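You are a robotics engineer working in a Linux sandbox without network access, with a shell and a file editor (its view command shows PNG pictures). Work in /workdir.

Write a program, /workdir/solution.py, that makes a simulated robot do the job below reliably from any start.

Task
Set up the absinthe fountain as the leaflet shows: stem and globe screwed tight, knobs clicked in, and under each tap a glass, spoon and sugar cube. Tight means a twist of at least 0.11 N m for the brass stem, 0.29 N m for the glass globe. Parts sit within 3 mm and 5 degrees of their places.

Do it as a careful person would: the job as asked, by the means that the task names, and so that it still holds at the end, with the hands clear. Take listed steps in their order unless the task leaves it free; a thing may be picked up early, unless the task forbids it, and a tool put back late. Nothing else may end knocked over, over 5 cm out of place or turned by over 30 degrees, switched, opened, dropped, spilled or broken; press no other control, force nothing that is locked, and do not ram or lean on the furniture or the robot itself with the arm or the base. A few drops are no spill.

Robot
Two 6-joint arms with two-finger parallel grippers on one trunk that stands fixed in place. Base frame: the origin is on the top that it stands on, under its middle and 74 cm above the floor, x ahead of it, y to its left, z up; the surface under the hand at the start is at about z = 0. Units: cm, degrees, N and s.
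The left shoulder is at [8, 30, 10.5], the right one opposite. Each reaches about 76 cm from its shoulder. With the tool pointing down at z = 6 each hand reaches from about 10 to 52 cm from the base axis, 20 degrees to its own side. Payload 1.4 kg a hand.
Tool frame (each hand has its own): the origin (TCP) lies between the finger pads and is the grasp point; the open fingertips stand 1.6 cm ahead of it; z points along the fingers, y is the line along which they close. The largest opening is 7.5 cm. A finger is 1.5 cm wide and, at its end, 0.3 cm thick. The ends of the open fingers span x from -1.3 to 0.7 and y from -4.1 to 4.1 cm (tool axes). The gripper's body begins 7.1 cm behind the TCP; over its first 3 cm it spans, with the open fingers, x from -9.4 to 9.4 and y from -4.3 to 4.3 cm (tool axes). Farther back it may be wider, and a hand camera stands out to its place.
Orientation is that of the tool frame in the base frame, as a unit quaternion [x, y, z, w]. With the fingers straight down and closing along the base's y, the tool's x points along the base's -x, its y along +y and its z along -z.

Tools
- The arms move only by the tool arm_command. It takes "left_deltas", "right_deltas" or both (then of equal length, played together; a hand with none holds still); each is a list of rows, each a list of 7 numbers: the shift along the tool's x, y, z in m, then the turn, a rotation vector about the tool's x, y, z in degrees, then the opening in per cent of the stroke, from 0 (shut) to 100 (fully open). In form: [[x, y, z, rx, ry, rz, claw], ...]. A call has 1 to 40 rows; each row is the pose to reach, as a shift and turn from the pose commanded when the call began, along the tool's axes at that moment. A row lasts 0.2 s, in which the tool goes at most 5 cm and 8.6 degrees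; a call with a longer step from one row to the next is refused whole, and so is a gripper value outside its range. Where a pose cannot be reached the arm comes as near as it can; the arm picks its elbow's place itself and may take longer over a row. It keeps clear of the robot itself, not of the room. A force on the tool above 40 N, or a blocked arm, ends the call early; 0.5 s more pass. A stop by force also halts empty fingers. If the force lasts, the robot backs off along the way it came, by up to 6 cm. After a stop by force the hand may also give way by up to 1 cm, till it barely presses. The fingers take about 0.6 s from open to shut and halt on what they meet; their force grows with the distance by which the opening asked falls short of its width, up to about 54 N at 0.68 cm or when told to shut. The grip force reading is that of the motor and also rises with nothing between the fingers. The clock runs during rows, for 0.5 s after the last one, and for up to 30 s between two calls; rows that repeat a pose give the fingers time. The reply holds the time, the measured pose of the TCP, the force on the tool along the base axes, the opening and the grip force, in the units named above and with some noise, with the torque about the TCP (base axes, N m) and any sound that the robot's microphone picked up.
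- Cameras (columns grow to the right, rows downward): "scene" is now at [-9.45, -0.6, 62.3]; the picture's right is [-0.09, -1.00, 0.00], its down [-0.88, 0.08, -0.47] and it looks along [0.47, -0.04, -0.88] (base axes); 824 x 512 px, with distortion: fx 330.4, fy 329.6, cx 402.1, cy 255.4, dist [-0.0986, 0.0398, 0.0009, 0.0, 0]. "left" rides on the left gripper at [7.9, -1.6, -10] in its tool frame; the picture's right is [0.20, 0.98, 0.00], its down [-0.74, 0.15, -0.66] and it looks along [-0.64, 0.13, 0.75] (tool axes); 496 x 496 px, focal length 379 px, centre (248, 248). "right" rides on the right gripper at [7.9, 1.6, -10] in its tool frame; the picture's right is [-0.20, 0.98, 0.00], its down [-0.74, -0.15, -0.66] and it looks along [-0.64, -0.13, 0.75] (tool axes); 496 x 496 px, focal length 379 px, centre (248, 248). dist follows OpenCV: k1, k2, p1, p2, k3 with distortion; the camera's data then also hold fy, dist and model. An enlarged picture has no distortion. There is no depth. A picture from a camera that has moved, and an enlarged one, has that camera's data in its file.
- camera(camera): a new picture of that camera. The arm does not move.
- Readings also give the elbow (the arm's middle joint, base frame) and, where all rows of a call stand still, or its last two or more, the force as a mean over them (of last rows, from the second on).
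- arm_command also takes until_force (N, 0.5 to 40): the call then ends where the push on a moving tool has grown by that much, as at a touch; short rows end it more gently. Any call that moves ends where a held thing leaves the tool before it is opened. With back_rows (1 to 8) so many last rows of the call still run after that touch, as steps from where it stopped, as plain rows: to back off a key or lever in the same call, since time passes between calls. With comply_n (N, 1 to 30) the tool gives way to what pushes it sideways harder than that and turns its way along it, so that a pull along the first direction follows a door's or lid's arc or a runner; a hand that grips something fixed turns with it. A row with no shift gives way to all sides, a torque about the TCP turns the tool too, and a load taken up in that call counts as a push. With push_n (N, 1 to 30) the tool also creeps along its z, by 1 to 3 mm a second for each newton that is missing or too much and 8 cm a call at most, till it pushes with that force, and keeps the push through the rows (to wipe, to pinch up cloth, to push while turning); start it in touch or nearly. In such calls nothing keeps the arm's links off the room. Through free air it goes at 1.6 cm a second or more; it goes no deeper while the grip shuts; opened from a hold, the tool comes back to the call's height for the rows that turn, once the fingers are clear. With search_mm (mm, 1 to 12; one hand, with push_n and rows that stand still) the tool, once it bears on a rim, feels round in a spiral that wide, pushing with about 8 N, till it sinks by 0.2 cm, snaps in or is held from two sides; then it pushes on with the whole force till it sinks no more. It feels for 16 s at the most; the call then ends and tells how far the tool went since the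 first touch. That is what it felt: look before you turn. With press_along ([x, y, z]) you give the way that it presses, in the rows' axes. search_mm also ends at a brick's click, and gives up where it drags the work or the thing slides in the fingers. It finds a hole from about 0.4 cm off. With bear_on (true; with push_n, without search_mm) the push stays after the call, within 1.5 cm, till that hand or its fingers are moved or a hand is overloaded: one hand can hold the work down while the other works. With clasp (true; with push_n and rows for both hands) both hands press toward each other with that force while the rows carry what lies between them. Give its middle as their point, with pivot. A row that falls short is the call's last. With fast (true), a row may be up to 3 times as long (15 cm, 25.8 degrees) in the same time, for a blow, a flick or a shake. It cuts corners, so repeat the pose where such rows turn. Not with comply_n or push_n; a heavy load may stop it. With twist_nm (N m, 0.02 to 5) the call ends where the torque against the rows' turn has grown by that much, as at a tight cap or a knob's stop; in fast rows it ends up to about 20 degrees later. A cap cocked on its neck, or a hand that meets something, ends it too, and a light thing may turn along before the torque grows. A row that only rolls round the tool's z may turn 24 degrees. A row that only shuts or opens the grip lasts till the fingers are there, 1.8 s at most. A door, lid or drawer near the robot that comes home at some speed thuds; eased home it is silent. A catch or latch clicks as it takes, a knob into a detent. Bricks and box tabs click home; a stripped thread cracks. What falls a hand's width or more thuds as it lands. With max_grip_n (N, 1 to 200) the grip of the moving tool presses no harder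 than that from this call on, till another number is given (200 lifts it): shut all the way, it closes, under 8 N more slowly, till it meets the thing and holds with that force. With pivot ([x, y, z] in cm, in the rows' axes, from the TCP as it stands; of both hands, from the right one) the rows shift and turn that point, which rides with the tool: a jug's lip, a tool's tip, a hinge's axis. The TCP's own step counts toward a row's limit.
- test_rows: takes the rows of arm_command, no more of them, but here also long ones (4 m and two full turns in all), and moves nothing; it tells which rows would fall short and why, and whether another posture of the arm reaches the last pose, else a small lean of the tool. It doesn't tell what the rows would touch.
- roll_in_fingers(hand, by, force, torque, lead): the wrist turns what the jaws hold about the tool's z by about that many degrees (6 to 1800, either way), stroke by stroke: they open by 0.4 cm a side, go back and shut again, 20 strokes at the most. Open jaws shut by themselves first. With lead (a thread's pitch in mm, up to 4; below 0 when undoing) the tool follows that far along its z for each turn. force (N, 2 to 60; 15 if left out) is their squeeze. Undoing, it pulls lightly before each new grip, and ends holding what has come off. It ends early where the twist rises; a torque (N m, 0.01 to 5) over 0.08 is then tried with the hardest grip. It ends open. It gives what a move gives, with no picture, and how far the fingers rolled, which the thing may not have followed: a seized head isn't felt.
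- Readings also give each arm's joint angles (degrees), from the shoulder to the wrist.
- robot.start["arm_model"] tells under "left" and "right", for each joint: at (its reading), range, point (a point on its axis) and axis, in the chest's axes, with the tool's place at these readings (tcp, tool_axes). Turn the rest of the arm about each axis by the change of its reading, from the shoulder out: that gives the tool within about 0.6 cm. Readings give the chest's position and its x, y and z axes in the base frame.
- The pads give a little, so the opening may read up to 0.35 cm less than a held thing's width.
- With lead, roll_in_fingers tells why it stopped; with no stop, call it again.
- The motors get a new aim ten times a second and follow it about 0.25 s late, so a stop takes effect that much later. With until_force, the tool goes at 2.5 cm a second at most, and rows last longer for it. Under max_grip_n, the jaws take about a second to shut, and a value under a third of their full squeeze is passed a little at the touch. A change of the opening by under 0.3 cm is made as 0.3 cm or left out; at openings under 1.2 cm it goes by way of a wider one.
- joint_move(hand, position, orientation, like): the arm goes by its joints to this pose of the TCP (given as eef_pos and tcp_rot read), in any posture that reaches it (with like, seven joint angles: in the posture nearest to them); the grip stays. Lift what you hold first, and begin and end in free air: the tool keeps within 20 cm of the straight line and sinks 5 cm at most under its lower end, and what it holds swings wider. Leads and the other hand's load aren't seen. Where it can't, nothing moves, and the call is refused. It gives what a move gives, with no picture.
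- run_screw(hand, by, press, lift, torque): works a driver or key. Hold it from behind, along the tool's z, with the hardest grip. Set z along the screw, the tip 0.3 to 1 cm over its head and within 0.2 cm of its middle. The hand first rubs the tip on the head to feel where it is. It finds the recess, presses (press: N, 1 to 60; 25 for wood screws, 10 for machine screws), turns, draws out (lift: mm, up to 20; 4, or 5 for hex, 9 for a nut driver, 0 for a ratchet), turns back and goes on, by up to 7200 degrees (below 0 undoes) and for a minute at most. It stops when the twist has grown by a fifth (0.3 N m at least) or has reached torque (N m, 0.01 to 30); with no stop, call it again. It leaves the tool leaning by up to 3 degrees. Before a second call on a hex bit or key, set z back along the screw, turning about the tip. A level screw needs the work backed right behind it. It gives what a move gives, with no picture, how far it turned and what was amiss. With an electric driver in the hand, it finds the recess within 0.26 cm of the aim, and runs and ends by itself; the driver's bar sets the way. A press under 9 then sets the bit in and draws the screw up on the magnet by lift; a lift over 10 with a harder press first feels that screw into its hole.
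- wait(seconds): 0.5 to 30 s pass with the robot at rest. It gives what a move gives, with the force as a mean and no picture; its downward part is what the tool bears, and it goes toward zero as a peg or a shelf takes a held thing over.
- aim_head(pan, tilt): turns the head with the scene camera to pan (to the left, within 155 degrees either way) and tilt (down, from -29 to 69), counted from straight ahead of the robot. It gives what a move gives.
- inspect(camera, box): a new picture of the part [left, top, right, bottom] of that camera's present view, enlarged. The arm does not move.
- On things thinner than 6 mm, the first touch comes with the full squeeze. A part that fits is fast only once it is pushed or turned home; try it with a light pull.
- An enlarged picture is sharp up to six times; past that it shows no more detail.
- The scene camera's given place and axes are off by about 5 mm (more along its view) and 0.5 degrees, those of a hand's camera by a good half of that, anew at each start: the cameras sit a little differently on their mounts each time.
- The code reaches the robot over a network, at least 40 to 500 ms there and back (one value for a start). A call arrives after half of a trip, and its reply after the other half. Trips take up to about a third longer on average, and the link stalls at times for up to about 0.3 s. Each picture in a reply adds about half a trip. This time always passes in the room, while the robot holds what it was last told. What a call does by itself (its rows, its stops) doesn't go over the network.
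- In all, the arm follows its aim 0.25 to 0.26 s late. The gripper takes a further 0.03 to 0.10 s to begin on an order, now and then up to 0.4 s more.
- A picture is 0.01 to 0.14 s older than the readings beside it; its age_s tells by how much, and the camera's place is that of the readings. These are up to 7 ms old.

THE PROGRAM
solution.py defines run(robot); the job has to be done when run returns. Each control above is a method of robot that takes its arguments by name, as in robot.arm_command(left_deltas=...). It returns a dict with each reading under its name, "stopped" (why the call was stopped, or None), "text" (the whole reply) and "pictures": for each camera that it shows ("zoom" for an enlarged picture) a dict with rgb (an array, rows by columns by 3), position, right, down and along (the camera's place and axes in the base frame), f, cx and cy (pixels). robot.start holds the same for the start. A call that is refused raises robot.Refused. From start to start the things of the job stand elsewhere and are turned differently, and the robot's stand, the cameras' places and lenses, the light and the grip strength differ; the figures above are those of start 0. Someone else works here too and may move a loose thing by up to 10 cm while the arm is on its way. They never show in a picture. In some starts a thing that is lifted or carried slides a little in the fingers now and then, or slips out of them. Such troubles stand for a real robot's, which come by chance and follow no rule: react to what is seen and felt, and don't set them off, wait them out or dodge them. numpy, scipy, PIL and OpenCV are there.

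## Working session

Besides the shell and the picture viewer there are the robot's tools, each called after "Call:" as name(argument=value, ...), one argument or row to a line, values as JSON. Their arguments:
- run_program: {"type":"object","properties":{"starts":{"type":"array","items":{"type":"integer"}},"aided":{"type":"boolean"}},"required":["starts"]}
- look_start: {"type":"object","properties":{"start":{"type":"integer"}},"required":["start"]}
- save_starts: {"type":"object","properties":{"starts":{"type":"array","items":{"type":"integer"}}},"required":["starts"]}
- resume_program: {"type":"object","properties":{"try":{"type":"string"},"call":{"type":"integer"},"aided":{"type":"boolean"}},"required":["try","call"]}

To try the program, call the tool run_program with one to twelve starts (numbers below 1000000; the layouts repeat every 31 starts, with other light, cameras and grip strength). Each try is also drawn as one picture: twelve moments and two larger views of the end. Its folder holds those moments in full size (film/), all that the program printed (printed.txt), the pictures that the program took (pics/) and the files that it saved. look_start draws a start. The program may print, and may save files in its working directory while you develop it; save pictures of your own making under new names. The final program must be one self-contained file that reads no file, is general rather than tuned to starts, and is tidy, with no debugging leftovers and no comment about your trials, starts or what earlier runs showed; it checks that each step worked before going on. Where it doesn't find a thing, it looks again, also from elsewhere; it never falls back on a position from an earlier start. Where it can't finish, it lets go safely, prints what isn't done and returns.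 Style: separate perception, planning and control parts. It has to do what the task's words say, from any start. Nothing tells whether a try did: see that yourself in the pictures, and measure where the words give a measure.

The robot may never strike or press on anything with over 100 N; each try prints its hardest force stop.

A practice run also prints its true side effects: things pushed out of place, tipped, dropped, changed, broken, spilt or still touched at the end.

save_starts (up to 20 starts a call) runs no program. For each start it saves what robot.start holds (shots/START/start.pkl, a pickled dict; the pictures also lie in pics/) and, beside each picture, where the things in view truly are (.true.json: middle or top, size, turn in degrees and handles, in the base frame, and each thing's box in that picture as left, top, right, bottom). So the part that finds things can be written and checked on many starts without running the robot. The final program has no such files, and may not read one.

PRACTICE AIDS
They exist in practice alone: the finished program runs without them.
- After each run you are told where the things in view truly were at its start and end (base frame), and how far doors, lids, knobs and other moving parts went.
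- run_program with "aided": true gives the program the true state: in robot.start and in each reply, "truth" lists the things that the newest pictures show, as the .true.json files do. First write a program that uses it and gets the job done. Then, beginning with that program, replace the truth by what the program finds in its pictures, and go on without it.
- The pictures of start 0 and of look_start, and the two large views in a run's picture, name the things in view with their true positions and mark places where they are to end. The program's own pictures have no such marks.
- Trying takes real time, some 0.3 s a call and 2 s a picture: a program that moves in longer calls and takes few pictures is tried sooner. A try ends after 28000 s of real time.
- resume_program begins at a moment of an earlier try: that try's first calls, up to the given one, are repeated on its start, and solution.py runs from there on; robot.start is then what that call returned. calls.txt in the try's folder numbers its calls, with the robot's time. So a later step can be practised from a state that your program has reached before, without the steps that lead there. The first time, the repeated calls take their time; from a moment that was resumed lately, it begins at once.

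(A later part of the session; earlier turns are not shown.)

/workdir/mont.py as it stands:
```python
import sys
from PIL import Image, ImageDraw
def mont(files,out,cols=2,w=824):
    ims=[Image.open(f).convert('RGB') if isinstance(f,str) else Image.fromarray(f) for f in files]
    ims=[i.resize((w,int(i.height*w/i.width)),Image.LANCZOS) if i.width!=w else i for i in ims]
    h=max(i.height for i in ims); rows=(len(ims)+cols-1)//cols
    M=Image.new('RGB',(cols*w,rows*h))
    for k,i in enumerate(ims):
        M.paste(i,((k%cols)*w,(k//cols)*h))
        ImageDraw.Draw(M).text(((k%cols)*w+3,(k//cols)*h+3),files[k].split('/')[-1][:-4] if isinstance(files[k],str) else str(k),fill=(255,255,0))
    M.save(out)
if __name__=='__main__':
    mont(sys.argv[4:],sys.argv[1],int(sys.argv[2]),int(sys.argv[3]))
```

```bash
cd /workdir; cat src/50_rig.py src/52_scout.py
```

```text
# ------------------------------------------------------------------------------------------------
# Control: moves and pictures
# ------------------------------------------------------------------------------------------------

class Setback(Exception):
    """A move or a look did not go as planned."""


class Lost(Setback):
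    """A thing is not where it was thought to be."""

    def __init__(self, thing):
        super().__init__(f"the {thing.kind} is not where it was")
        self.thing = thing


HEAD_TILT = 55


def pan_to(point):
    return float(np.clip(heading(point - [-3, 0, 0]), -75, 75))


class Rig:
    """The robot's controls, with the arms' models and the head camera's calibration."""

    def __init__(self, robot):
        self.robot = robot
        self.arms = [Arm("left", 1), Arm("right", -1)]
        self.head_error, self.home_pan = np.eye(4), None
        self._note(robot.start)
        self.head_picture = robot.start["pictures"]["scene"]
        self.head_pose = camera_pose(self.head_picture)
        for arm in self.arms:
            arm.picture = robot.start["pictures"][arm.name]
            arm.mount = inverse(arm.reading) @ camera_pose(arm.picture)
            arm.lens.reset(arm.mount, (0.3, 0.25))

    def _note(self, reply):
        self.pan, self.tilt = reply["head pan, tilt"]
        for arm in self.arms:
            arm.read(reply)

    def call(self, control, **arguments):
        try:
            reply = getattr(self.robot, control)(**arguments)
        except self.robot.Refused as refusal:
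            raise Setback(f"{control} was refused: {refusal}") from None
        if "left_eef_pos" in reply:
            self._note(reply)
        return reply

    def other(self, arm):
        return self.arms[arm is self.arms[0]]

    # Moves

    def rows(self, arm, postures, openings=None, touching=False, **options):
        """Plays postures as rows; openings are in cm.

        In free air they count from where the arm stands, which makes up for its sag. After a call
        in touch with something they count from the last aim, which lies beyond what is touched.
        """
        if not np.isfinite(postures).all():
            raise Setback("a pose is out of reach")
        openings = np.broadcast_to(arm.opening if openings is None else openings, len(postures))
        back = inverse(arm.as_read(self.aim(arm)))
        rows = []
        for T, opening in zip(back @ arm.as_read(np.array(postures)), openings):
            twist = to_twist(T)
            rows.append([*(twist[:3] / 100), *np.degrees(twist[3:]), min(100, 100 * opening / OPENING)])
        reply = self.call("arm_command", **{arm.name + "_deltas": np.array(rows).tolist()}, **options)
        arm.opening = float(openings[-1])
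        arm.aim = postures[-1] if touching and not reply["stopped"] else None
        if reply["stopped"] and not ("twist_nm" in options and "torque" in reply["stopped"]):
            raise Setback(f"the {arm.name} arm was stopped: {reply['stopped']}")
        return reply

    def aim(self, arm):
        return arm.posture() if arm.aim is None else arm.aim

    def ease(self, arm, posture, step=1.5, **options):
        """Brings the aim to a posture in small steps, in touch with something."""
        start = self.aim(arm)
        count = min(int(np.abs(posture - start).max() / step) + 1, 38)
        return self.rows(arm, list(np.linspace(start, posture, count + 1)[1:]) + [posture], touching=True, **options)

    def relax(self, arm):
        """Takes the aim back to where the arm stands, so that it no longer presses."""
        if arm.aim is not None:
            self.ease(arm, arm.posture())
            arm.aim = None

    def follow(self, arm, legs, pace=1.0, rest=1, opening=None):
        """Moves along legs of postures, easing in and out of each."""
        self.relax(arm)
        timed = []
        for leg in legs:
            T = arm.as_read(leg)
            turns = Rotation.from_matrix(np.swapaxes(T[:-1, :3, :3], 1, 2) @ T[1:, :3, :3]).magnitude()
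            efforts = np.maximum(norm(np.diff(T[:, :3, 3], axis=0)) / 3.6, np.degrees(turns) / 7) / pace
            effort = np.concatenate([[0], np.cumsum(efforts + 1e-6)])
            pieces = math.ceil(effort[-1] / 32)
            count = math.ceil(effort[-1] / pieces) + 2
            speeds = np.minimum(np.minimum(np.arange(1, count + 1), np.arange(count, 0, -1)), 3)
            for piece in range(pieces):
                marks = (piece + np.cumsum(speeds) / speeds.sum()) * effort[-1] / pieces
                timed.append(list(np.column_stack([np.interp(marks, effort, joint) for joint in leg.T])))
        timed[-1] += timed[-1][-1:] * rest
        while timed:
            postures = timed.pop(0)
            while timed and len(postures) + len(timed[0]) <= 40:
                postures += timed.pop(0)
            self.rows(arm, postures, opening)

    def line(self, arm, target, step=0.5, turn=2.0):
        """Postures along the straight way from the tool's present pose to a target."""
        start = arm.present()
        postures = arm.solve(np.array([start] + straight(start, target, step, turn)))
        if joint_room(postures).min() < -1:
            raise Setback("a straight move is out of reach")
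        return postures

    def glide(self, arm, target, pace=0.35, within=None):
        """Moves the tool straight to a pose and, if asked, trims it to within so many cm."""
        self.follow(arm, [self.line(arm, target)], pace)
        for _ in range(4) if within else ():
            distance, angle = gap(arm.present(), target)
            if distance < within and angle < 6 * within:
                break
            self.rows(arm, [arm.solve(target)] * 2)

    def grip(self, arm, opening, force=None):
        """Opens or shuts the fingers where the hand stands."""
        limit = {} if force is None else {"max_grip_n": force}
        return self.rows(arm, [self.aim(arm)] * 2, opening, arm.aim is not None, **limit)

    # Pictures

    def aim_head(self, pan):
        if abs(pan - self.pan) + abs(HEAD_TILT - self.tilt) > 1:
            self.call("aim_head", pan=float(pan), tilt=HEAD_TILT)
            self.head_picture = self.call("camera", camera="scene")["pictures"]["scene"]
            self.head_pose = camera_pose(self.head_picture)

    def face(self, point):
        """Turns the head so that it sees a point, if possible as it stood when it was calibrated."""
        pan = pan_to(point)
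        if abs(pan - self.home_pan) < 40:
            self.aim_head(self.home_pan)
        elif abs(pan - self.pan) > 25:
            self.aim_head(pan)

    def head_frame(self):
        """The head camera's pose. Its calibration holds best at the pan where it was made."""
        if self.home_pan is None:
            return Frame(self.head_pose @ self.head_error, (0.5, 0.5, 1.0, 0.5, 0.5, 0.5))
        return Frame(self.head_pose @ self.head_error, [0.03 + 0.007 * abs(self.pan - self.home_pan)] * 2)

    def _enlarged(self, camera, picture, pose, points, margin):
        """A picture of the part of a camera's view that holds the points, or None if they are outside."""
        size = np.array(picture["rgb"].shape[1::-1])
        low, high = 0 * size, size
        if points is not None:
            local = apply(inverse(pose), points)
            flat = local[:, :2] / np.maximum(local[:, 2:], 1)
            k1, k2 = picture.get("dist", (0, 0))[:2]
            square = (flat * flat).sum(1, keepdims=True).clip(0, 2.5)
            pixels = flat * (1 + k1 * square + k2 * square ** 2) * picture["f"] + [picture["cx"], picture["cy"]]
            pad = margin * picture["f"] / max(norm(local).mean(), 1)
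            low, high = np.maximum(pixels.min(0) - pad, 0), np.minimum(pixels.max(0) + pad, size)
            if (high - low).min() < 4:
                return None
            half = max(((high - low) / size).max(), 1 / 6) * size / 2
            centre = np.clip((low + high) / 2, half, size - half)
            low, high = centre - half, centre + half
        return self.call("inspect", camera=camera, box=[int(round(v)) for v in (*low, *high)])["pictures"]["zoom"]

    def head_view(self, frame, points=None, margin=1.5):
        """A view from the head, enlarged round the points, or None."""
        picture = self._enlarged("scene", self.head_picture, frame.world, points, margin)
        if picture is None:
            return None
        blockers = [thing for arm in self.arms for thing in arm.body()]
        return View(picture, Frame(inverse(self.head_pose) @ camera_pose(picture), None, frame), blockers)

    def hand_view(self, arm, points=None, margin=1.5):
        """A view from a hand, enlarged round the points if there are any, or None."""
        if points is None:
            picture = self.call("camera", camera=arm.name)["pictures"][arm.name]
        else:
            picture = self._enlarged(arm.name, arm.picture, arm.lens.world, points, margin)
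        if picture is None:
            return None
        frame = Frame(inverse(arm.reading @ arm.mount) @ camera_pose(picture), None, arm.lens)
        return View(picture, frame, [arm.palm, arm.fingers()] + self.other(arm).body())

    def park_both(self):
        """Folds both arms back from the start, out of the head camera's way."""
        for posture in (RAISED, PARKED):
            for arm in self.arms:
                self.follow(arm, [np.linspace(arm.q, posture, 20)])


# ------------------------------------------------------------------------------------------------
# Control: looking for things
# ------------------------------------------------------------------------------------------------

# Things that are only kept clear of, and how many of each there may be.
FURNITURE = {"leaflet": 2, "stand": 1, "pick block": 1, "dish": 1, "block": 1}

# What is looked for, in this order, and the least likeness that counts.
LEAST = {"leaflet": 0.48, "stand": 0.42, "pick block": 0.42, "dish": 0.48, "block": 0.42, "globe": 0.33,
         "glass": 0.42, "stem": 0.58, "crossarm": 0.48, "lid": 0.46, "spoon": 0.6, "cube": 0.62, "knob": 0.48}


def around(point, distance):
    return np.clip([point[:2] - distance, point[:2] + distance], *REACH)


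class Sight:
    """A camera's whole view with its tints, and a way to enlarge parts of it."""

    def __init__(self, view, enlarge):
        self.view, self.enlarge, self.table = view, enlarge, table_colour(view)
        self.maps, self.enlarged = tint_maps(view, self.table), []

    def closer(self, thing):
        """An enlarged view of a thing, with its tints."""
        corners = thing.corners()
        for view, maps in self.enlarged:
            pixels = view.project(corners)[0]
            if view.inside(pixels, 12).all() and np.ptp(pixels, axis=0).max() > 30:
                return view, maps
        view = self.enlarge(corners) or self.view
        self.enlarged = self.enlarged[-3:] + [(view, tint_maps(view, self.table))]
        return self.enlarged[-1]

    def examine(self, thing, known):
        """Fits a thing that may be here, and tells its likeness. Promising parts are enlarged."""
        least, score = LEAST[thing.kind], 0
        for close in (False, True):
            view, maps = self.closer(thing) if close else (self.view, self.maps)
            stand(thing, thing.pose, 1.5 * grain(thing.kind), 8)
            Fit([(view, thing)], known, 0.25)
            score = likeness(view, maps, thing, known)
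            if thing.kind not in PARTS or contrasts(view, maps, thing.kind, thing.pose, np.zeros((1, 3))) < least - 0.1:
                break
        return 0 if intrudes(thing, known, 0.8) else score

    def find(self, kind, known, attitudes, area):
        """The likeliest thing of a kind that is not known yet, and its likeness."""
        best = 0, None
        for thing in sightings(self.view, self.maps, kind, attitudes, area, known + [POLE], 4):
            best = max(best, (self.examine(thing, known), thing), key=lambda item: item[0])
            if best[0] > LEAST[kind] + 0.2:
                break
        return best


class Scout:
    """Keeps the list of the things on the table."""

    def __init__(self, rig):
        self.rig, self.things, self.scores = rig, [], {}
        self.base = Thing("base", Frame())

    def all(self, kind):
        return [thing for thing in self.things if thing.kind == kind]

    def missing(self):
        return [kind for kind in LEAST if len(self.all(kind)) < PARTS.get(kind, 0)]

    def head_sight(self, pan):
        rig = self.rig
        rig.aim_head(pan)
        frame = Frame(rig.head_frame().pose)
        return Sight(rig.head_view(frame), functools.partial(rig.head_view, frame))

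    def hand_sight(self, arm):
        arm.lens.reset()
        return Sight(self.rig.hand_view(arm), functools.partial(self.rig.hand_view, arm))

    def gather(self, sight, kinds, area=REACH, any_way=False):
        """Adds what a sight shows of these kinds. A better match replaces a doubtful one."""
        for kind in kinds:
            count = (PARTS | FURNITURE)[kind]
            for _ in range(count):
                full = len(self.all(kind)) == count
                doubtful = [thing for thing in self.all(kind) if self.scores[thing] < LEAST[kind] + 0.15]
                rival = min(doubtful, key=self.scores.get, default=None) if full else None
                if full and rival is None:
                    break
                known = [thing for thing in self.things if thing is not rival]
                score, thing = sight.find(kind, known, RESTS[kind][:None if any_way else 1],
                                          np.maximum(area, [45, -np.inf]) if kind == "leaflet" else area)
                if score < self.scores.get(rival, LEAST[kind]):
                    break
                self.things[:] = known + [thing]
                self.scores[thing] = score
        self.add_rest(sight)

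    def add_rest(self, sight):
        """The spoons hide most of their rest, so it is fitted from where they lie."""
        spoons = self.all("spoon")
        if len(spoons) == 2 and not self.all("rest"):
            pose = pose_of(spoons[0].pose[:3, :3], (spoons[0].position + spoons[1].position) / 2)
            rest = Thing("rest", Frame())
            stand(rest, pose @ shift(0, -1, -REST_HEIGHT) @ rot_z(90), 0.4, 3)
            Fit([(sight.closer(rest)[0], rest)], self.things)
            self.things.append(rest)

    def find_base(self):
        """Finds the base, turns the head to it, and calibrates the head's camera by it."""
        rig, base = self.rig, self.base
        for pan in (0, -50, 50) if rig.home_pan is None else (rig.home_pan, -50, 50):
            sight = self.head_sight(pan)
            for guess in sightings(sight.view, sight.maps, "base", RESTS["base"], REACH, [POLE], 3):
                turns = guess.pose @ TURNS["base"]
                stand(base, min(turns, key=lambda pose: gap(pose, base.pose)[1]), 2, 5)
                if rig.home_pan is None:
                    rig.aim_head(pan_to(base.position))
                frame = rig.head_frame()
                view = rig.head_view(frame, base.corners(), 4)
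                if view and Fit([(view, base)], self.things).support(base) > 0.6:
                    if rig.home_pan is None:
                        rig.head_error, rig.home_pan = inverse(rig.head_pose) @ frame.pose, rig.pan
                        self.things.append(base)
                    return self.fix_base()
        raise Setback("the base was not found")

    def fix_base(self):
        stand(self.base, shift(*self.base.position[:2], 0) @ rot_z(heading(self.base.pose[:3, 0])), 0.01, 0.03)

    def survey(self, kinds, any_way=False):
        """Looks toward the base and to both sides of it."""
        for side in (0, -45, 45):
            self.gather(self.head_sight(pan_to(self.base.position + [0, side, 0])), kinds, any_way=any_way)

    def blind_spots(self, near):
        """Spots of the table to show to a hand's camera: those near a point or hidden from the head first."""
        grid = np.stack(np.meshgrid((16, 32, 48), np.arange(-75, 76, 18) + self.base.position[1], 0), -1).reshape(-1, 3)
        grid = grid[np.abs(grid[:, 1]) < REACH[1, 1] - 10]
        blockers = self.things + [thing for arm in self.rig.arms for thing in arm.parked_body()]
        hidden = np.mean([hidden_by(blockers, grid + [x, y, 1], self.rig.head_pose[:3, 3])
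                          for x, y in itertools.product((-6, 0, 6), repeat=2)], 0)
        return grid[np.argsort(norm(grid - near) - 60 * hidden)]
```

```bash
cd /workdir; cat src/55_hands.py
```

```text
# ------------------------------------------------------------------------------------------------
# Control: looking, taking, carrying and letting go
# ------------------------------------------------------------------------------------------------

def slip(pose, slide, turn):
    """Covariance of a pose in the tool frame for a thing that may have slid and turned between the pads."""
    return scatter((slide, slide / 3, slide, turn / 3, turn, turn / 3), inverse(pose))


class Hands:
    """Moves things about, steered by the cameras."""

    def __init__(self, rig, planner, base):
        self.rig, self.planner, self.things, self.base = rig, planner, planner.things, base
        self.calibrated = set()

    # Looking

    def views(self, arm, points):
        """New views of some points: the head's, enlarged round them, and the hand's."""
        rig = self.rig
        rig.face(points.mean(0))
        views = [rig.head_view(rig.head_frame(), points), rig.hand_view(arm)]
        return [view for view in views if view]

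    def look(self, arm, wanted, views):
        """Fits the wanted things, and with them the hand's true pose, to the views."""
        arm.loosen()
        arm.lens.reset(spread=(0.02, 0.05))
        fit = Fit([(view, thing) for view in views for thing in wanted], self.things)
        arm.learn()
        arm.lens.reset(arm.lens.expected)
        for frame in fit.frames:
            if any(thing.frame.rides_on(frame) for thing in wanted) and frame is not arm.frame:
                frame.reset(spread=frame.posterior + 0.002 * frame.covariance)
        return fit

    def calibrate(self, arm, landmark):
        """Finds the hand camera's place from the fingers, and the arm's errors from views of a landmark."""
        q = self.planner.viewpoints(arm, self.base.middle)
        if len(q) >= 20:
            landmark = self.base
        else:
            q = self.planner.viewpoints(arm, landmark.middle)
            stand(landmark, landmark.pose, 0.3, 3)
        visited, fingers = [], []
        for _ in range(5) if len(q) else ():
            apart = [norm(q - v) for v in visited] or [-norm(q - q.mean(0))]
            visited.append(q[np.min(apart, 0).argmax()])
            self.travel(arm, visited[-1], opening=OPENING)
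            arm.lens.reset(arm.lens.pose, (0.3, 0.25))
            view = self.rig.hand_view(arm)
            view.blockers = [arm.palm]
            if Fit([(view, arm.fingers())]).traces:
                fingers.append(to_twist(inverse(arm.mount) @ arm.lens.pose))
            arm.lens.reset(arm.mount @ from_twist(np.median(fingers or [np.zeros(6)], 0)))
            view.blockers += [arm.fingers()] + self.rig.other(arm).body()
            self.look(arm, [landmark], [view] if landmark is self.base else self.views(arm, landmark.corners()))
        self.calibrated.add(arm)

    def look_in_hand(self, arm, guides=(), points=None):
        """Finds how the held thing sits in the fingers, among the things that guide it."""
        thing, frame = arm.held, arm.held.frame
        if arm.width < arm.grip.width / 2:
            raise Setback(f"the {thing.kind} has left the hand")
        views = self.views(arm, thing.corners() if points is None else points)
        frame.reset(spread=frame.covariance + slip(frame.pose, 0.03, 0.4))
        self.look(arm, [*guides, thing], views)
        if guides:
            self.confirm(self.base, views)
        best = agreement(views, thing, self.things)[0], frame.pose, frame.covariance
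        for slide, turn in ((0.3, 5), (0.8, 15)):
            frame.reset(best[1], slip(best[1], slide, turn))
            Fit([(view, thing) for view in views], self.things)
            borne = agreement(views, thing, self.things)[0]
            if borne > best[0] + 0.07:
                best = borne, frame.pose, frame.posterior
            if best[0] > 0.65:
                break
        frame.reset(*best[1:])
        if best[0] < 0.4:
            raise Setback(f"the {thing.kind} is not seen in the hand")

    def confirm(self, thing, views, least=0.4):
        """Makes sure that views which take in a thing show it where it is thought to be."""
        borne, seen = agreement(views, thing, self.things)
        if seen > 0.25 and borne < least:
            raise Lost(thing)

    # Moving

    def travel(self, arm, goal, level=False, opening=None, pace=1.0):
        """Goes to a posture by a clear way; `level` keeps the held thing upright where it can."""
        load = upright = None
        width = arm.width if arm.held else max(arm.width, opening or 0)
        if arm.held:
            load = apply(arm.held.frame.pose, arm.held.shape.skin)
            upright = arm.held.frame.pose[:3, 2] if level else None
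        search = functools.partial(self.planner.space(arm, arm.held, False).path, arm.posture(), goal, width, load)
        legs = search(upright) or (search() if level else None)
        if legs is None:
            raise Setback(f"the {arm.name} arm has no clear way")
        self.rig.follow(arm, legs, pace, 3, opening)

    def park(self, arm):
        if norm(arm.q - PARKED) > 8:
            self.travel(arm, PARKED)

    def bring_out(self, arm, thing):
        """Makes an arm ready to work on a thing."""
        self.park(self.rig.other(arm))
        if arm not in self.calibrated:
            self.calibrate(arm, thing)

    def rise(self, arm, height):
        """Lifts the hand straight up by this much, or as far as that leads into the clear."""
        q = arm.solve(shift(0, 0, np.arange(0, height + 0.1, 0.5)) @ arm.present())
        load = arm.held and apply(arm.held.frame.pose, arm.held.shape.skin)
        gaps = self.planner.space(arm, arm.held, False).clearance(q, arm.width, load)
        free = np.append(gaps >= min(gaps[0] - 0.3, 1), False).argmin()
        if free > 1 and joint_room(q[1]) > 0:
            self.rig.follow(arm, [q[:free]], 0.3)

    def reach(self, thing, hold, guides=()):
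        """Brings the open fingers round a thing."""
        arm, grip, grasp = hold
        self.travel(arm, arm.solve(thing.pose @ grasp @ shift(0, 0, -grip.back)), opening=grip.opening)
        arm.grip = grip
        if thing.frame.parent is None:
            stand(thing, thing.pose, 0.4, 5)
        if self.look(arm, [*guides, thing], self.views(arm, thing.corners())).support(thing) < 0.55:
            raise Lost(thing)
        self.rig.glide(arm, thing.pose @ grasp @ shift(0, 0, -grip.back / 2))
        arm.engaged = True
        self.rig.glide(arm, thing.pose @ grasp, 0.25, 0.1)

    def shut_on(self, thing, hold):
        arm, grip, _ = hold
        self.rig.grip(arm, 0, grip.force)
        if abs(arm.width - grip.width + 0.15) > 0.45:
            raise Setback(f"the fingers did not close on the {thing.kind}")

    def take(self, thing, hold, lift=LIFT + 0.4, guides=()):
        """Takes a thing and lifts it."""
        arm = hold.arm
        self.reach(thing, hold, guides)
        self.shut_on(thing, hold)
        arm.held = thing
        pose = inverse(arm.present()) @ thing.pose
        thing.frame.parent = arm.frame
        thing.frame.reset(pose, slip(pose, 0.15, 3))
        self.rig.glide(arm, shift(0, 0, lift) @ arm.present(), within=0.4)
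        self.look_in_hand(arm)

    def carry(self, arm, goal):
        """Carries the held thing to above the handiest of a goal's poses, and returns that one."""
        thing = arm.held
        grasp = inverse(thing.frame.pose)
        costs = self.planner.goal_costs(self.planner.space(arm, thing), arm.grip, goal, grasp[None])[0]
        if np.isinf(costs).all():
            raise Setback(f"the {thing.kind} cannot be put in place as it is held")
        goal = goal.only(costs.argmin())
        level = thing.kind == "glass" and lean(thing.pose) < 20
        self.travel(arm, arm.solve(shift(0, 0, goal.lift) @ goal.pose @ grasp), level, pace=0.7)
        return goal

    def line_up(self, arm, goal, height, guides, within=0.08):
        """Brings the held thing to this height straight above its goal, as the cameras show it."""
        thing = arm.held
        for attempt in range(8):
            points = np.vstack([thing.corners(), apply(goal.pose, thing.shape.corners)])
            self.look_in_hand(arm, guides, points)
            aim = shift(0, 0, height) @ goal.pose
            miss = norm((thing.position - aim[:3, 3]) * [1, 1, 0.3])
            if miss < within * (1 + attempt / 5) and gap(thing.pose, aim)[1] < 1.2 + attempt / 8:
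                return
            self.rig.glide(arm, aim @ inverse(thing.frame.pose), 0.25, 0.06)
        raise Setback(f"the {thing.kind} could not be lined up")

    def lower(self, arm, goal, height):
        self.rig.glide(arm, shift(0, 0, height) @ goal.pose @ inverse(arm.held.frame.pose), 0.15, 0.08)

    def height_over(self, arm, goal):
        return arm.held.position[2] - goal.pose[2, 3]

    def feel_in(self, arm, goal, rim, enough):
        """Lowers the held thing into a close fit, circling under a light push wherever it catches."""
        seat = goal.pose @ inverse(arm.held.frame.pose)
        self.rig.glide(arm, shift(0, 0, rim - 0.15) @ seat, 0.15)
        angles, radius, lead = np.linspace(0, 4 * np.pi, 17)[1:], 0.1, 0
        while radius < 0.6:
            before = self.height_over(arm, goal)
            if before < enough:
                return self.rig.relax(arm)
            radii = radius * np.minimum(np.minimum(angles, angles[-1] - angles) / 2, 1)
            heights = np.maximum(before - lead * angles / angles[-1], 0)
            postures = arm.solve(shift(radii * np.cos(angles), radii * np.sin(angles), heights) @ seat)
            self.rig.rows(arm, arm.pressing(postures, arm.held.position, 2), touching=True)
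            sunk = before - self.height_over(arm, goal)
            radius, lead = (0.06, min(2 * sunk, 0.6)) if sunk > 0.07 else (radius + 0.12, 0)
            if sunk > 0.07 and before - sunk < rim - 0.25:
                seat = shift(0, 0, sunk - before) @ arm.present()
        raise Setback(f"the {arm.held.kind} did not go in")

    def let_go(self, arm, pose=None):
        """Opens the fingers and draws the hand back. What it held is taken to rest at `pose`."""
        if arm.held:
            stand(arm.held, arm.held.pose if pose is None else pose, 0.25, 4)
        opening = min(OPENING, max(arm.grip.opening, arm.width + 0.8 * (arm.opening == 0)))
        self.rig.rows(arm, [self.rig.aim(arm)] * 3, np.linspace(arm.width, opening, 4)[1:])
        arm.held = None
        self.rig.glide(arm, arm.present() @ shift(0, 0, -arm.grip.back - 0.3), 0.3)
        arm.engaged = False

    def set_down(self, arm, goal, guides=(), height=0.03):
        """Lowers the held thing onto its goal and lets go."""
        self.line_up(arm, goal, 0.7, guides, 0.08 if guides else 0.4)
        self.lower(arm, goal, height)
        self.let_go(arm, goal.pose)

    def bring(self, thing, goal):
        """Carries a thing to above its goal, setting it down and taking it anew where that is needed."""
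        for _ in range(12):
            arm = next((arm for arm in self.rig.arms if arm.held is thing), None)
            route = self.planner.route(thing, goal, held=arm and Hold(arm, arm.grip, inverse(thing.frame.pose)))
            if route is None:
                break
            if arm:
                where = self.carry(arm, route.first_stop)
                if route.first_stop is goal:
                    return arm, where
                self.set_down(arm, where)
            else:
                ready = route.hold.arm in self.calibrated
                self.bring_out(route.hold.arm, thing)
                if ready:
                    self.take(thing, route.hold)
        raise Setback(f"no way was found to bring the {thing.kind} to its place")

    def hold_on(self, things):
        """The handiest hold on one of some things that stay about where they are, its arm made ready."""
        options = [(*self.planner.hold(thing, GRIPS[thing.kind][0]), thing) for thing in things]
        _, hold, thing = min(options, key=lambda option: option[0])
        if hold is None:
            raise Setback(f"the {thing.kind} cannot be reached")
        self.bring_out(hold.arm, thing)
        return thing, hold

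    def swing(self, crossarm, knobs, guides):
        """Takes the crossarm by a knob and swings it in line with the base."""
        knob, hold = self.hold_on(knobs)
        arm, base = hold.arm, self.base
        crossarm.frame.reset(spread=FREEDOM["crossarm"])
        self.reach(knob, hold, guides)
        self.rig.grip(arm, 0, 15)
        for _ in range(5):
            crossarm.frame.reset(spread=scatter((0.02, 0.02, 0.02, 0.1, 0.1, 1)))
            self.look(arm, guides, self.views(arm, crossarm.corners()))
            back = rot_z(-heading(crossarm.frame.pose[:3, 0]))
            if gap(back, np.eye(4))[1] < 0.4:
                break
            self.rig.glide(arm, base.pose @ back @ inverse(base.pose) @ arm.present(), 0.15, 0.05)
            crossarm.frame.reset(back @ crossarm.frame.pose, FREEDOM["crossarm"])
        self.let_go(arm)
        return arm

    def click(self, knob, guides):
        """Pushes a knob home with the shut fingertips, harder and harder till it snaps."""
        hold = self.planner.push(knob)
        if hold is None:
            raise Setback("the knob cannot be pushed")
        arm = hold.arm
        self.bring_out(arm, knob)
        self.reach(knob, hold, guides)
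        touch = shift(0, 0, -HOVER) @ knob.pose @ hold.grasp
        self.rig.glide(arm, touch, 0.15)
        q, snapped = arm.solve(touch), False
        for force in range(8, 37, 4):
            if snapped := "snap" in self.rig.ease(arm, arm.pressing(q, knob.position, force))["text"]:
                break
        self.rig.ease(arm, q)
        self.rig.glide(arm, shift(0, 0, 2 * HOVER) @ touch, 0.15)
        self.let_go(arm)
        return arm, snapped

    def screw(self, thing, torque, guides):
        """Turns a part down its thread stroke by stroke, till it holds against this torque."""
        hold, span = self.planner.stroke(thing)
        if hold is None:
            raise Setback(f"the {thing.kind} cannot be turned")
        rig, arm = self.rig, hold.arm
        self.bring_out(arm, thing)
        self.reach(thing, hold, guides)
        stroke = arm.solve(thing.pose @ rot_z(-np.linspace(0, span, span // 5 + 1)) @ hold.grasp)
        seated = False
        for _ in range(5 * 360 // span):
            self.shut_on(thing, hold)
            if not seated:
                seated = rig.rows(arm, list(stroke[1:]), touching=True, twist_nm=0.08)["stopped"]
            elif self.tighten(thing, hold, span, torque):
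                self.let_go(arm)
                return arm
            else:
                seated = False
            back = stroke[norm(stroke - arm.posture()).argmin()::-1]
            rig.grip(arm, hold.grip.opening)
            rig.rows(arm, [*back, back[-1], back[-1]], touching=True)
        raise Setback(f"the {thing.kind} did not come tight")

    def tighten(self, thing, hold, span, torque):
        """Twists a gripped part harder and harder, without pushing it aside, till the wrist reads this torque."""
        arm, _, grasp = hold
        axis, readings = apply(thing.pose, grasp[2, 3] * UP), [0]
        for twist in np.arange(0.3, 3.5, 0.1):
            angle = -heading((inverse(thing.pose) @ arm.present() @ inverse(grasp))[:3, 0])
            q = arm.solve(thing.pose @ rot_z(-angle) @ grasp)
            if angle > span or min(readings[-2:]) >= torque:
                break
            readings.append(self.rig.ease(arm, arm.pressing(q, axis, 5, twist))[arm.name + "_torque"][2])
        self.rig.ease(arm, arm.pressing(q, axis, 0, 0.2))
        return min(readings[-2:]) >= torque
```

```bash
cd /workdir; cat src/60_job.py; cat exp/hj.py; cat dev.py
```

```text
# ------------------------------------------------------------------------------------------------
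# The job
# ------------------------------------------------------------------------------------------------

TIGHT = {"stem": 0.3, "globe": 0.5}   # wrist readings in N m; these leave room for the joints' friction
PATIENCE = 8                          # setbacks at one place before giving up


class Job:
    """Follows the leaflet, checks each step, and goes back to whatever is not right."""

    def __init__(self, robot):
        self.rig = Rig(robot)
        self.scout = Scout(self.rig)
        self.base, self.things = self.scout.base, self.scout.things
        self.planner = Planner(self.rig.arms, self.things, self.rig.head_pose[:3, 3])
        self.hands = Hands(self.rig, self.planner, self.base)
        self.places, self.last_seen = leaflet_places(), {}
        self.staged = False

    def run(self):
        setbacks = collections.Counter()
        while max(setbacks.values(), default=0) < PATIENCE:
            place = next((place for place in self.places if not place.done), None)
            try:
                self.find_all(place)
                if place:
                    self.fill(place)
                elif self.finish():
                    return
            except Setback as setback:
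                print(f"Setback: {setback}")
                setbacks[place] += 1
                self.recover(setback)
        self.give_up()

    # Finding

    def find_all(self, place):
        """Makes sure that the parts are known, at least those for this place."""
        if self.base not in self.things:
            self.scout.find_base()
            self.scout.survey(LEAST)
            self.last_seen = dict.fromkeys(self.scout.missing(), self.base.position)
        if self.last_seen or (place and place.kind in self.scout.missing()):
            self.look_again()
        if not len(self.planner.table):
            self.planner.mark_out()
        if place and not place.thing and not self.loose(place.kind):
            raise Setback(f"no {place.kind} was found")

    def look_again(self):
        """Looks for missing parts near where they were, then all round, then from above with the hands."""
        scout, hands, places = self.scout, self.hands, self.last_seen
        self.last_seen = {}
        for parked in (False, True):
            for kind in set(scout.missing()) & set(places):
                for arm in self.rig.arms if parked else ():
                    hands.rise(arm, 8 * (norm(arm.q - PARKED) > 8))
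                    hands.park(arm)
                self.rig.face(places[kind])
                scout.gather(scout.head_sight(self.rig.pan), [kind], around(places[kind], 15), True)
        if scout.missing():
            scout.survey(scout.missing(), True)
        for spot in scout.blind_spots(next(iter(places.values()), self.base.position))[:14]:
            if not scout.missing():
                break
            arm = min(self.rig.arms, key=lambda arm: norm(arm.foot[:3, 3] - spot))
            hands.bring_out(arm, self.base)
            for posture in self.planner.viewpoints(arm, spot)[:1]:
                hands.travel(arm, posture, opening=OPENING)
                scout.gather(scout.hand_sight(arm), scout.missing(), around(spot, 22), True)

    def loose(self, kind):
        return [thing for thing in self.scout.all(kind) if all(place.thing is not thing for place in self.places)]

    def guides(self, place):
        """What the cameras go by near a place: the base, the stem and what the part rests on."""
        near = dict.fromkeys([self.places[0], place.under])
        return [self.base] + [other.thing for other in near if other and other is not place and other.thing]

    # The steps

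    def fill(self, place):
        """Does what is still to do at a place, or at a like one that is better done first."""
        if not self.staged:
            self.staged = True
            for thing, spot in hemmed_in(self.planner, self.base, self.places):
                self.hands.set_down(*self.hands.bring(thing, spot))
        if place.thing is None:
            free = [other for other in self.places if other.kind == place.kind and other.thing is None]
            held = [arm.held for arm in self.rig.arms if arm.held]
            if held and held[0].kind != place.kind:
                return self.put_aside(held[0])
            thing, place = choose(self.planner, self.base, held or self.loose(place.kind), free)
            arm = self.insert(thing, place)
        elif place.kind not in (*TIGHT, "knob"):
            arm = self.adjust(place)
        if place.kind in TIGHT:
            arm = self.hands.screw(place.thing, TIGHT[place.kind], self.guides(place))
            place.seat(place.thing, self.base)
        elif place.kind == "knob":
            arm, snapped = self.hands.click(place.thing, self.guides(place))
            place.seat(place.thing, self.base)
        place.done = True
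        self.review(arm)
        if not place.done:
            raise Setback(f"the {place.kind} is not quite in its place")

    def insert(self, thing, place):
        """Brings a part to its place and leaves it there, not yet turned or pushed home."""
        hands, guides = self.hands, self.guides(place)
        arm, goal = hands.bring(thing, place.goal(self.base))
        if place.kind in TIGHT:
            hands.line_up(arm, goal, 1.15, guides)
            hands.feel_in(arm, goal, 0.75, 0.25)
        elif place.kind == "crossarm":
            hands.line_up(arm, goal, 4.5, guides)
            hands.lower(arm, goal, 3.3)
            hands.feel_in(arm, goal, 3.0, 0.15)
        elif place.kind == "knob":
            place.under.thing.frame.reset(spread=FREEDOM["crossarm"])
            hands.line_up(arm, goal, 1.7, guides, 0.05)
            for height in (1.2, 0.7, 0.2):
                hands.lower(arm, goal, height)
        else:
            hands.line_up(arm, goal, 1.1 if place.kind == "lid" else 0.7, guides)
            hands.lower(arm, goal, 0.03 if place.kind == "glass" else 0.1)
        try:
            hands.let_go(arm)
        finally:
            if not arm.held:
                place.seat(thing, self.base, 0.15 * (place.kind in (*TIGHT, "knob")))
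        return arm

    def adjust(self, place):
        """Puts right a part that is nearly in its place."""
        hands, thing, guides = self.hands, place.thing, self.guides(place)
        knobs = [other.thing for other in self.places if other.kind == "knob" and other.done]
        if place.kind == "crossarm" and knobs:
            return hands.swing(thing, knobs, guides + [thing])
        hold, goal = hands.hold_on([thing])[1], place.goal(self.base)
        goal = goal.only(np.argmin([gap(thing.pose, pose)[1] for pose in goal.poses]))
        hands.take(thing, hold, 0.6, guides)
        place.thing = None
        hands.set_down(hold.arm, goal, guides, 0.1)
        place.seat(thing, self.base)
        return hold.arm

    def put_aside(self, thing):
        stops = self.planner.stops(thing, Goal(thing.pose))[0][:100]
        self.hands.set_down(*self.hands.bring(thing, Goal(stops[:, None] @ TURNS[thing.kind])))

    # Checking

    def review(self, arm=None):
        """Measures the base and the parts on it anew, and notes which are not in their places."""
        rig, base = self.rig, self.base
        filled = [place for place in self.places if place.thing]
        parts = [place.thing for place in filled]
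        rig.face(base.position)
        frame = rig.head_frame()
        views = [rig.head_view(frame, np.vstack([thing.corners() for thing in [base] + parts]))]
        views += [rig.hand_view(arm)] if arm else []
        stand(base, base.pose, 0.3, 2)
        for place in filled:
            place.thing.frame.reset(spread=FREEDOM[place.kind])
        self.hands.look(arm or rig.arms[0], [base] + parts, views)
        self.scout.fix_base()
        self.hands.confirm(base, views)
        for place in filled:
            self.hands.confirm(place.thing, views, 0.3)
            later = any(other.under is place and not other.done for other in self.places)
            leeway = 4 if place.kind == "crossarm" and later and self.places[-3].thing is None else 1.2
            place.done = place.done and place.is_right(base, leeway)

    def finish(self):
        for arm in self.rig.arms:
            self.hands.park(arm)
        self.review()
        return all(place.done for place in self.places)

    # Setbacks

    def recover(self, setback):
        """Gets the hands clear after a setback, and forgets what is not where it was."""
        try:
            if isinstance(setback, Lost):
                self.forget(setback.thing)
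            for arm in self.rig.arms:
                self.rig.relax(arm)
                if arm.held and arm.width < arm.grip.width / 2:
                    self.forget(arm.held)
                    arm.held = None
                if arm.held:
                    self.hands.rise(arm, 3)
                    self.hands.look_in_hand(arm)
                elif arm.engaged:
                    self.hands.let_go(arm)
        except Setback as further:
            print(f"Setback: {further}")

    def forget(self, thing):
        if thing is self.base:
            return self.scout.find_base()
        self.last_seen[thing.kind] = thing.middle
        self.things.remove(thing)
        for place in self.places:
            if place.thing is thing:
                place.thing, place.done = None, False

    def give_up(self):
        """Lets go safely and says what is not done."""
        for arm in self.rig.arms:
            with contextlib.suppress(Setback):
                if arm.held:
                    self.put_aside(arm.held)
                self.hands.park(arm)
        print("Not done:", ", ".join(place.kind for place in self.places if not place.done) or "the last check")


def run(robot):
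    job = Job(robot)
    job.rig.park_both()
    job.run()

# ---- development harness ----
import pickle,os,time,sys,traceback,types
np.set_printoptions(precision=2,suppress=True,linewidth=200)
KIND={'marble base':'base','brass stem':'stem','brass crossarm':'crossarm','green tap knob':'knob','absinthe glass':'glass','glass globe':'globe','brass lid':'lid','slotted spoon':'spoon','sugar cube':'cube'}
def log(*a,**k): print(f'[{SPY.n}]',*a,file=open('log.txt','a'),**k)
def say(*a): print(f'[{SPY.n}]',*a); log(*a)
class Spy:
    def __init__(s,robot): s.r=robot; s.start=robot.start; s.Refused=robot.Refused; s.n=0; s.truth=[]; s.last=robot.start; s.head=[]
    def __getattr__(s,name):
        if name.startswith('__'): raise AttributeError(name)
        def f(**k):
            s.n+=1; r=getattr(s.r,name)(**k); s.last=r
            if r.get('truth'):
                s.truth=r['truth']
                if k.get('camera')=='scene': s.head=r['truth']
            if r.get('stopped'): log('stopped:',r['stopped'])
            x=[l for l in r.get('text','').split('\n') if l and not l.startswith(('left_','right_','left joints','right joints','stops so','chest','head','time','stopped'))]
            if x and name=='arm_command': log('NOTE',x)
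            return r
        return f
def draw(view,things,others=()):
    im=view.rgb.copy()
    for th in things:
        t=Trace(view,th,list(others)+list(things),300)
        if len(t):
            for p,r in zip(view.project(t.points())[0]-.5,t.rim): cv2.circle(im,(int(p[0]*16),int(p[1]*16)),11,(0,255,255) if r else (255,0,255),-1,cv2.LINE_AA,4)
    return im
_Fit=Fit; SPY=None; JOB=None
class Fit(_Fit):
    quiet=False
    def __init__(s,pairs,others=(),*a,**k):
        before={id(t):t.pose for _,t in pairs}; t0=time.process_time()
        super().__init__(pairs,others,*a,**k)
        if SPY is None or Fit.quiet or not pairs: return
        views=list({id(v):v for v,_ in pairs}.values()); os.makedirs('fits',exist_ok=True)
        if not os.path.exists(f'fits/{SPY.n:04d}.jpg'):
            ims=[draw(v,[t for w,t in pairs if w is v],s.others) for v in views[:3]]; h=max(i.shape[0] for i in ims)
            cv2.imwrite(f'fits/{SPY.n:04d}.jpg',np.hstack([np.pad(i,((0,h-i.shape[0]),(0,0),(0,0))) for i in ims])[...,::-1],[1,80])
        things=list({id(t):t for _,t in pairs}.values())
        log(f'   fit {time.process_time()-t0:.1f}s',*[f"{t.kind} {'/'.join('%.2f'%s.support(t,v) for v in views)} mv {gap(before[id(t)],t.pose)[0]:.2f},{gap(before[id(t)],t.pose)[1]:.1f};" for t in things],*[f'tool {to_twist(inverse(a.frame.expected)@a.frame.pose)*[1,1,1,57,57,57]}' for a in JOB.rig.arms if a.frame in s.frames])
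_agreement=agreement
def agreement(views,thing,others):
    r=_agreement(views,thing,others); log(f'      agree {thing.kind} {r[0]:.2f} seen {r[1]:.2f}'); return r
def wrap_method(cls,name,before=None,after=None):
    old=getattr(cls,name)
    def f(s,*a,**k):
        if before: before(s,*a,**k)
        r=old(s,*a,**k)
        if after: after(s,r,*a,**k)
        return r
    setattr(cls,name,f)
def brief(x):
    if isinstance(x,Thing): return f'{x.kind}{x.middle.round(1)}'
    if isinstance(x,Arm): return x.name
    if isinstance(x,Hold): return f'{x.arm.name} tilt {180-lean(x.grasp):.0f} at {x.grasp[:3,3].round(1)}'
    if isinstance(x,(int,float)): return f'{x:.2f}'
    if isinstance(x,Goal): return f'goal{x.pose[:3,3].round(1)}'
    return ''
for _n in 'calibrate reach take carry line_up lower feel_in let_go set_down swing click screw tighten park rise'.split():
    wrap_method(Hands,_n,lambda s,*a,_n=_n,**k: log(_n,*map(brief,a)))
def _ease(s,r,arm,q,*a,**k): log('      ease F',r.get(arm.name+'_mean force',r[arm.name+'_contact_force']),'M',r[arm.name+'_torque'],'tcp',arm.present()[:3,3],'yaw %.1f'%heading(arm.present()[:3,1]))
wrap_method(Rig,'ease',None,_ease)
def _q(s,*a,**k): Fit.quiet=True
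def _ex(s,r,thing,known): Fit.quiet=False; log(f'   cand {thing.kind} {r:.2f}',thing.middle.round(1))
wrap_method(Sight,'examine',_q,_ex)
def save(name):
    os.makedirs('ck',exist_ok=True); r=JOB.rig.robot; JOB.rig.robot=None; pickle.dump((SPY.n,JOB),open(f'ck/{name}.pkl','wb')); JOB.rig.robot=r
def _start(s,place): save(f'{SPY.n:04d}'); log('== PLACE',place and place.kind,f'cpu {time.process_time():.0f}')
wrap_method(Job,'find_all',_start)
wrap_method(Job,'look_again',lambda s: say('look again',s.scout.missing()),lambda s,r: say('still missing',s.scout.missing()))
def true_errors():
    b=[t for t in SPY.head if 'marble' in t['name']]
    if not b: return {}
    b=b[0]; yaw=b['yaw']+180*round(wrap(heading(JOB.base.pose[:3,0])-b['yaw'])/180); B=shift(*b['centre'][:2],0)@rot_z(yaw); out={}
    for p in JOB.places:
        want=apply(p.pose,SHAPES[p.kind].bounds.mean(0)*[0,1,1]); c=[(norm(apply(inverse(B),t['centre'])-want),i,t) for i,t in enumerate(SPY.head) if KIND.get(t['name'])==p.kind]
        if p.thing and c:
            t=min(c)[2]; out[p]=f"{(apply(inverse(B),t['centre'])-want).round(2)}"+(f"{wrap(t['yaw']-yaw,90):.1f}" if len(TURNS[p.kind])<5 else '')+f"t{t['tilt']:.0f}"
    return out
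def _rev(s,r,arm=None):
    tr=true_errors(); L=[]
    for p in s.places:
        if p.thing:
            c,P=p.carrier(s.base); m=SHAPES[p.kind].bounds.mean(0); d=apply(inverse(s.base.pose),apply(p.thing.pose,m))-apply(p.pose,m)
            L.append(f"{p.kind}{'' if p.done else '!'} {d.round(2)}{p.error(s.base)[1]:.1f}"+(f' TRUE {tr[p]}' if p in tr else ''))
    log('REVIEW',*L,sep='\n        ')
wrap_method(Job,'review',None,_rev)
wrap_method(Job,'fill',None,lambda s,r,p: print(f'{p.kind}@{SPY.n}',end=' '))
def _rec(s,e):
    tb=e.__traceback__; w=[]
    while tb: w+=[tb.tb_frame.f_code.co_name]*(tb.tb_frame.f_code.co_name!='f'); tb=tb.tb_next
    say('  ^ at','>'.join(w[1:])); log('SETBACK',e); save(f'{SPY.n:04d}x')
wrap_method(Job,'recover',_rec)
_m=types.ModuleType('sol'); sys.modules['sol']=_m
for _n,_v in list(globals().items()):
    if isinstance(_v,type) and _v.__module__==__name__: _v.__module__='sol'; setattr(_m,_v.__name__,_v)
def run(robot):
    global SPY,JOB
    SPY=Spy(robot); t0=time.time()
    try:
        if robot.start['time_s']>0:
            SPY.n,JOB=pickle.load(open('/workdir/runs/'+open('/workdir/resume.txt').read().strip(),'rb')); JOB.rig.robot=SPY; JOB.rig._note(robot.start)
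        else:
            JOB=Job(SPY); JOB.rig.park_both()
        JOB.run()
    except Exception as e:
        print('CRASH',''.join(traceback.format_exc().splitlines(True)[-7:])); log(traceback.format_exc()); save('crash')
    print(f'\nEND calls {SPY.n} real {time.time()-t0:.0f}s cpu {time.process_time():.0f}s sim {SPY.last.get("time_s")}')
"""development helpers: load the sources into one namespace"""
import glob, pickle, time, os, sys
import numpy as np
np.set_printoptions(precision=2,suppress=True,linewidth=200)
for _f in sorted(glob.glob('/workdir/src/[0-9]*.py')):
    exec(compile(open(_f).read(),_f,'exec'),globals())
from PIL import Image
from mont import mont
KIND={'marble base':'base','brass stem':'stem','brass crossarm':'crossarm','green tap knob':'knob','absinthe glass':'glass','glass globe':'globe','brass lid':'lid','slotted spoon':'spoon','sugar cube':'cube'}
def draw(view,things,others=(),scale=1,color=None):
    im=cv2.resize(view.rgb,None,fx=scale,fy=scale,interpolation=cv2.INTER_CUBIC)
    for th in things:
        t=Trace(view,th,list(others)+list(things),400)
        if not len(t): continue
        for p,r in zip(view.project(t.points())[0]*scale-.5,t.rim):
            cv2.circle(im,(int(p[0]*16),int(p[1]*16)),12,color or ((0,255,255) if r else (255,0,255)),-1,cv2.LINE_AA,4)
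    return im
def true_pose(t):
    k=KIND[t['name']]; c=np.array(t['centre'],float)
    if k in('stem','knob'): return None
    T=shift(c[0],c[1],c[2]-t['size'][2]/2 if t['foot_top_z'][0]>.2 else 0)@rot_z(t['yaw'])
    return T@shift(0,2.38,0) if k=='spoon' else T
import types; _m=types.ModuleType('sol'); sys.modules['sol']=_m
for _n,_v in list(globals().items()):
    if isinstance(_v,type): setattr(_m,_v.__name__,_v)
def crash(run,name='crash'): return pickle.load(open(f'/workdir/runs/{run}/{name}.pkl','rb'))[1]
def ck(run,name): return pickle.load(open(f'/workdir/runs/{run}/ck/{name}.pkl','rb'))[1]
```

```bash
cd /workdir; df -h . | tail -1; du -sh runs; for s in 3 4 5; do echo == $s; grep -n -A14 REVIEW runs/042_start$s/log.txt | grep -E "REVIEW|crossarm|knob|globe|lid" | grep -v fit | tail -32 | cut -c1-110; done
```

```text
/dev/vda        252G  4.5G   77G   6% /
2.7G	runs
== 3
604-        crossarm! [0.03 0.06 0.03]1.2 TRUE [ 0.    0.   -0.05]1.0t0
605-        knob [ 0.03 -0.07  0.06]0.1 TRUE [-0.   -0.17 -0.05]t0
606-        knob [0.04 0.2  0.06]0.1 TRUE [ 0.    0.17 -0.05]t0
607-[528] == PLACE crossarm cpu 86
608-[528] swing crossarm[33.  -6.2 17.8]  
610-[529] reach knob[ 33.3 -13.7  19.1] left tilt 62 at [0.7 0.6 3.2] 
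627:        REVIEW
635-        crossarm [-0.03  0.1  -0.04]0.7 TRUE [ 0.    0.   -0.05]0.0t0
636-        knob [-0.02  0.07 -0.01]0.2 TRUE [-0.    0.03 -0.05]t0
637-        knob [-0.01  0.17 -0.04]0.1 TRUE [ 0.   -0.03 -0.05]t0
638-[543] == PLACE globe cpu 89
640-[543] take globe[46.2 15.4  5.6] left tilt 60 at [-0.4  0.  10.8]
641-[543] reach globe[46.2 15.4  5.6] left tilt 60 at [-0.4  0.  10.8] 
707:        REVIEW
715-        crossarm [0.03 0.08 0.01]0.9 TRUE [ 0.    0.   -0.05]0.0t0
716-        knob [0.04 0.22 0.1 ]0.2 TRUE [-0.    0.03 -0.05]t0
717-        knob [ 0.05 -0.03 -0.01]0.1 TRUE [ 0.   -0.03 -0.05]t0
718-        globe [-0.05  0.02 -0.13]0.3 TRUE [ 0.    0.   -0.05]t0
719-[651] == PLACE lid cpu 96
721-[651] take lid[37.2 31.8  1.9] left tilt 52 at [-0.7  0.   3.7]
757:        REVIEW
765-        crossarm [0.03 0.08 0.03]0.9 TRUE [ 0.    0.   -0.05]0.0t0
766-        knob [0.03 0.21 0.12]0.2 TRUE [-0.    0.03 -0.05]t0
767-        knob [ 0.03 -0.03  0.  ]0.1 TRUE [ 0.   -0.03 -0.05]t0
768-        globe [-0.03  0.02 -0.04]0.2 TRUE [ 0.    0.   -0.05]t0
769-        lid [-0.08  0.06 -0.05]0.2 TRUE [-0.1   0.   -0.15]t0
788:        REVIEW
796-        crossarm [0.03 0.08 0.04]0.9 TRUE [ 0.    0.   -0.05]0.0t0
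797-        knob [0.03 0.21 0.12]0.2 TRUE [-0.    0.03 -0.05]t0
798-        knob [ 0.04 -0.04  0.  ]0.1 TRUE [ 0.   -0.03 -0.05]t0
799-        globe [-0.03  0.02 -0.04]0.1 TRUE [ 0.    0.   -0.05]t0
800-        lid [-0.08 -0.05 -0.17]0.4 TRUE [-0.1   0.   -0.15]t0
== 4
158:        REVIEW
188:        REVIEW
225:        REVIEW
259:        REVIEW
300:        REVIEW
338:        REVIEW
411:        REVIEW
== 5
624-[522] reach crossarm[ 44.8 -22.9   1.5] left tilt 50 at [ 0.6 -0.6  3.2] 
627-[534]   ^ at fill>insert>bring>take>glide>follow>rows
674:        REVIEW
682-        crossarm [0.02 0.02 0.02]0.7 TRUE [-0.    0.   -0.05]-1.0t0
683-[582] == PLACE knob cpu 92
685-[583] take knob[ 46.2 -11.8   0.9] right tilt 86 at [-1.   0.   2.8]
686-[583] reach knob[ 46.2 -11.8   0.9] right tilt 86 at [-1.   0.   2.8] 
749:        REVIEW
757-        crossarm [0.03 0.04 0.07]1.0 TRUE [-0.    0.   -0.05]-1.0t0
758-        knob [0.03 0.13 0.09]0.0 TRUE [-0.03  0.18 -0.05]t0
759-[655] == PLACE knob cpu 105
761-[655] take knob[28.1  1.5  0.9] left tilt 78 at [-1.   0.   2.9]
762-[655] reach knob[28.1  1.5  0.9] left tilt 78 at [-1.   0.   2.9] 
813:        REVIEW
821-        crossarm! [0.03 0.03 0.03]2.9 TRUE [-0.1  -0.01 -0.05]-3.0t0
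822-        knob [0.04 0.41 0.06]0.0 TRUE [-0.05  0.47 -0.05]t0
823-        knob [ 0.02 -0.33  0.08]0.0 TRUE [-0.16 -0.39 -0.05]t0
824-[706] == PLACE crossarm cpu 116
825-[706] swing crossarm[31.8 24.4 17.8]  
827-[707] reach knob[30.8 16.9 19.1] right tilt 62 at [-0.9  0.3  3.2] 
846:        REVIEW
854-        crossarm [ 0.06 -0.02  0.01]0.5 TRUE [-0.1  -0.01 -0.05]-1.0t0
855-        knob [0.03 0.02 0.08]0.1 TRUE [-0.02  0.08 -0.05]t0
856-        knob [ 0.08 -0.04  0.04]0.1 TRUE [-0.08 -0.08 -0.05]t0
857-[733] == PLACE globe cpu 124
859-[734] take globe[41.9 57.8  5.6] left tilt 60 at [-0.4 -0.1 10.8]
860-[734] reach globe[41.9 57.8  5.6] left tilt 60 at [-0.4 -0.1 10.8] 
931:        REVIEW
939-        crossarm [ 0.06 -0.02  0.05]0.6 TRUE [-0.    0.   -0.05]0.0t0
940-        knob [ 0.03 -0.    0.08]0.1 TRUE [-0.02 -0.06 -0.05]t0
941-        knob [ 0.08 -0.01  0.08]0.1 TRUE [ 0.02  0.06 -0.05]t0
942-        globe [0.02 0.   0.05]0.1 TRUE [-0.    0.   -0.05]t0
```

```bash
cd /workdir; cat runs/04[0-3]*/log.txt | grep -E "NOTE|stopped:" | sed -E 's/^\[[0-9]+\] //; s/[0-9]+(\.[0-9]+)?/N/g' | sort | uniq -c | sort -rn | cut -c1-330 | head -30
```

```text
     37 NOTE ['the left forearm leant on something, up to N N', 'hardest press of base, trunk or arm so far: N N']
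     13 NOTE ['hardest press of base, trunk or arm so far: N N']
      8 stopped: stopped in row N (left hand): the torque grew by the amount asked; the commanded pose is now the measured one
      6 stopped: stopped in row N (left hand): the arm was blocked (forearm on something outside); the commanded pose is now the measured one
      6 SETBACK the left arm was stopped: stopped in row N (left hand): the arm was blocked (forearm on something outside); the commanded pose is now the measured one
      5 NOTE ['heard: snap']
      3 NOTE ['the left forearm leant on something, up to N N']
      3 NOTE ['right hand out of reach, approached as far as the arm can: row N (row N: joint N at its end (N is at the shoulder); short by N cm and N degrees)']
      2 stopped: stopped in row N (right hand): the torque grew by the amount asked; the commanded pose is now the measured one
      2 stopped: stopped in row N (left hand): the held thing left the tool; the commanded pose is now the measured one
      2 SETBACK the left arm was stopped: stopped in row N (left hand): the held thing left the tool; the commanded pose is now the measured one
      1 NOTE ['the right forearm leant on something, up to N N']
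```

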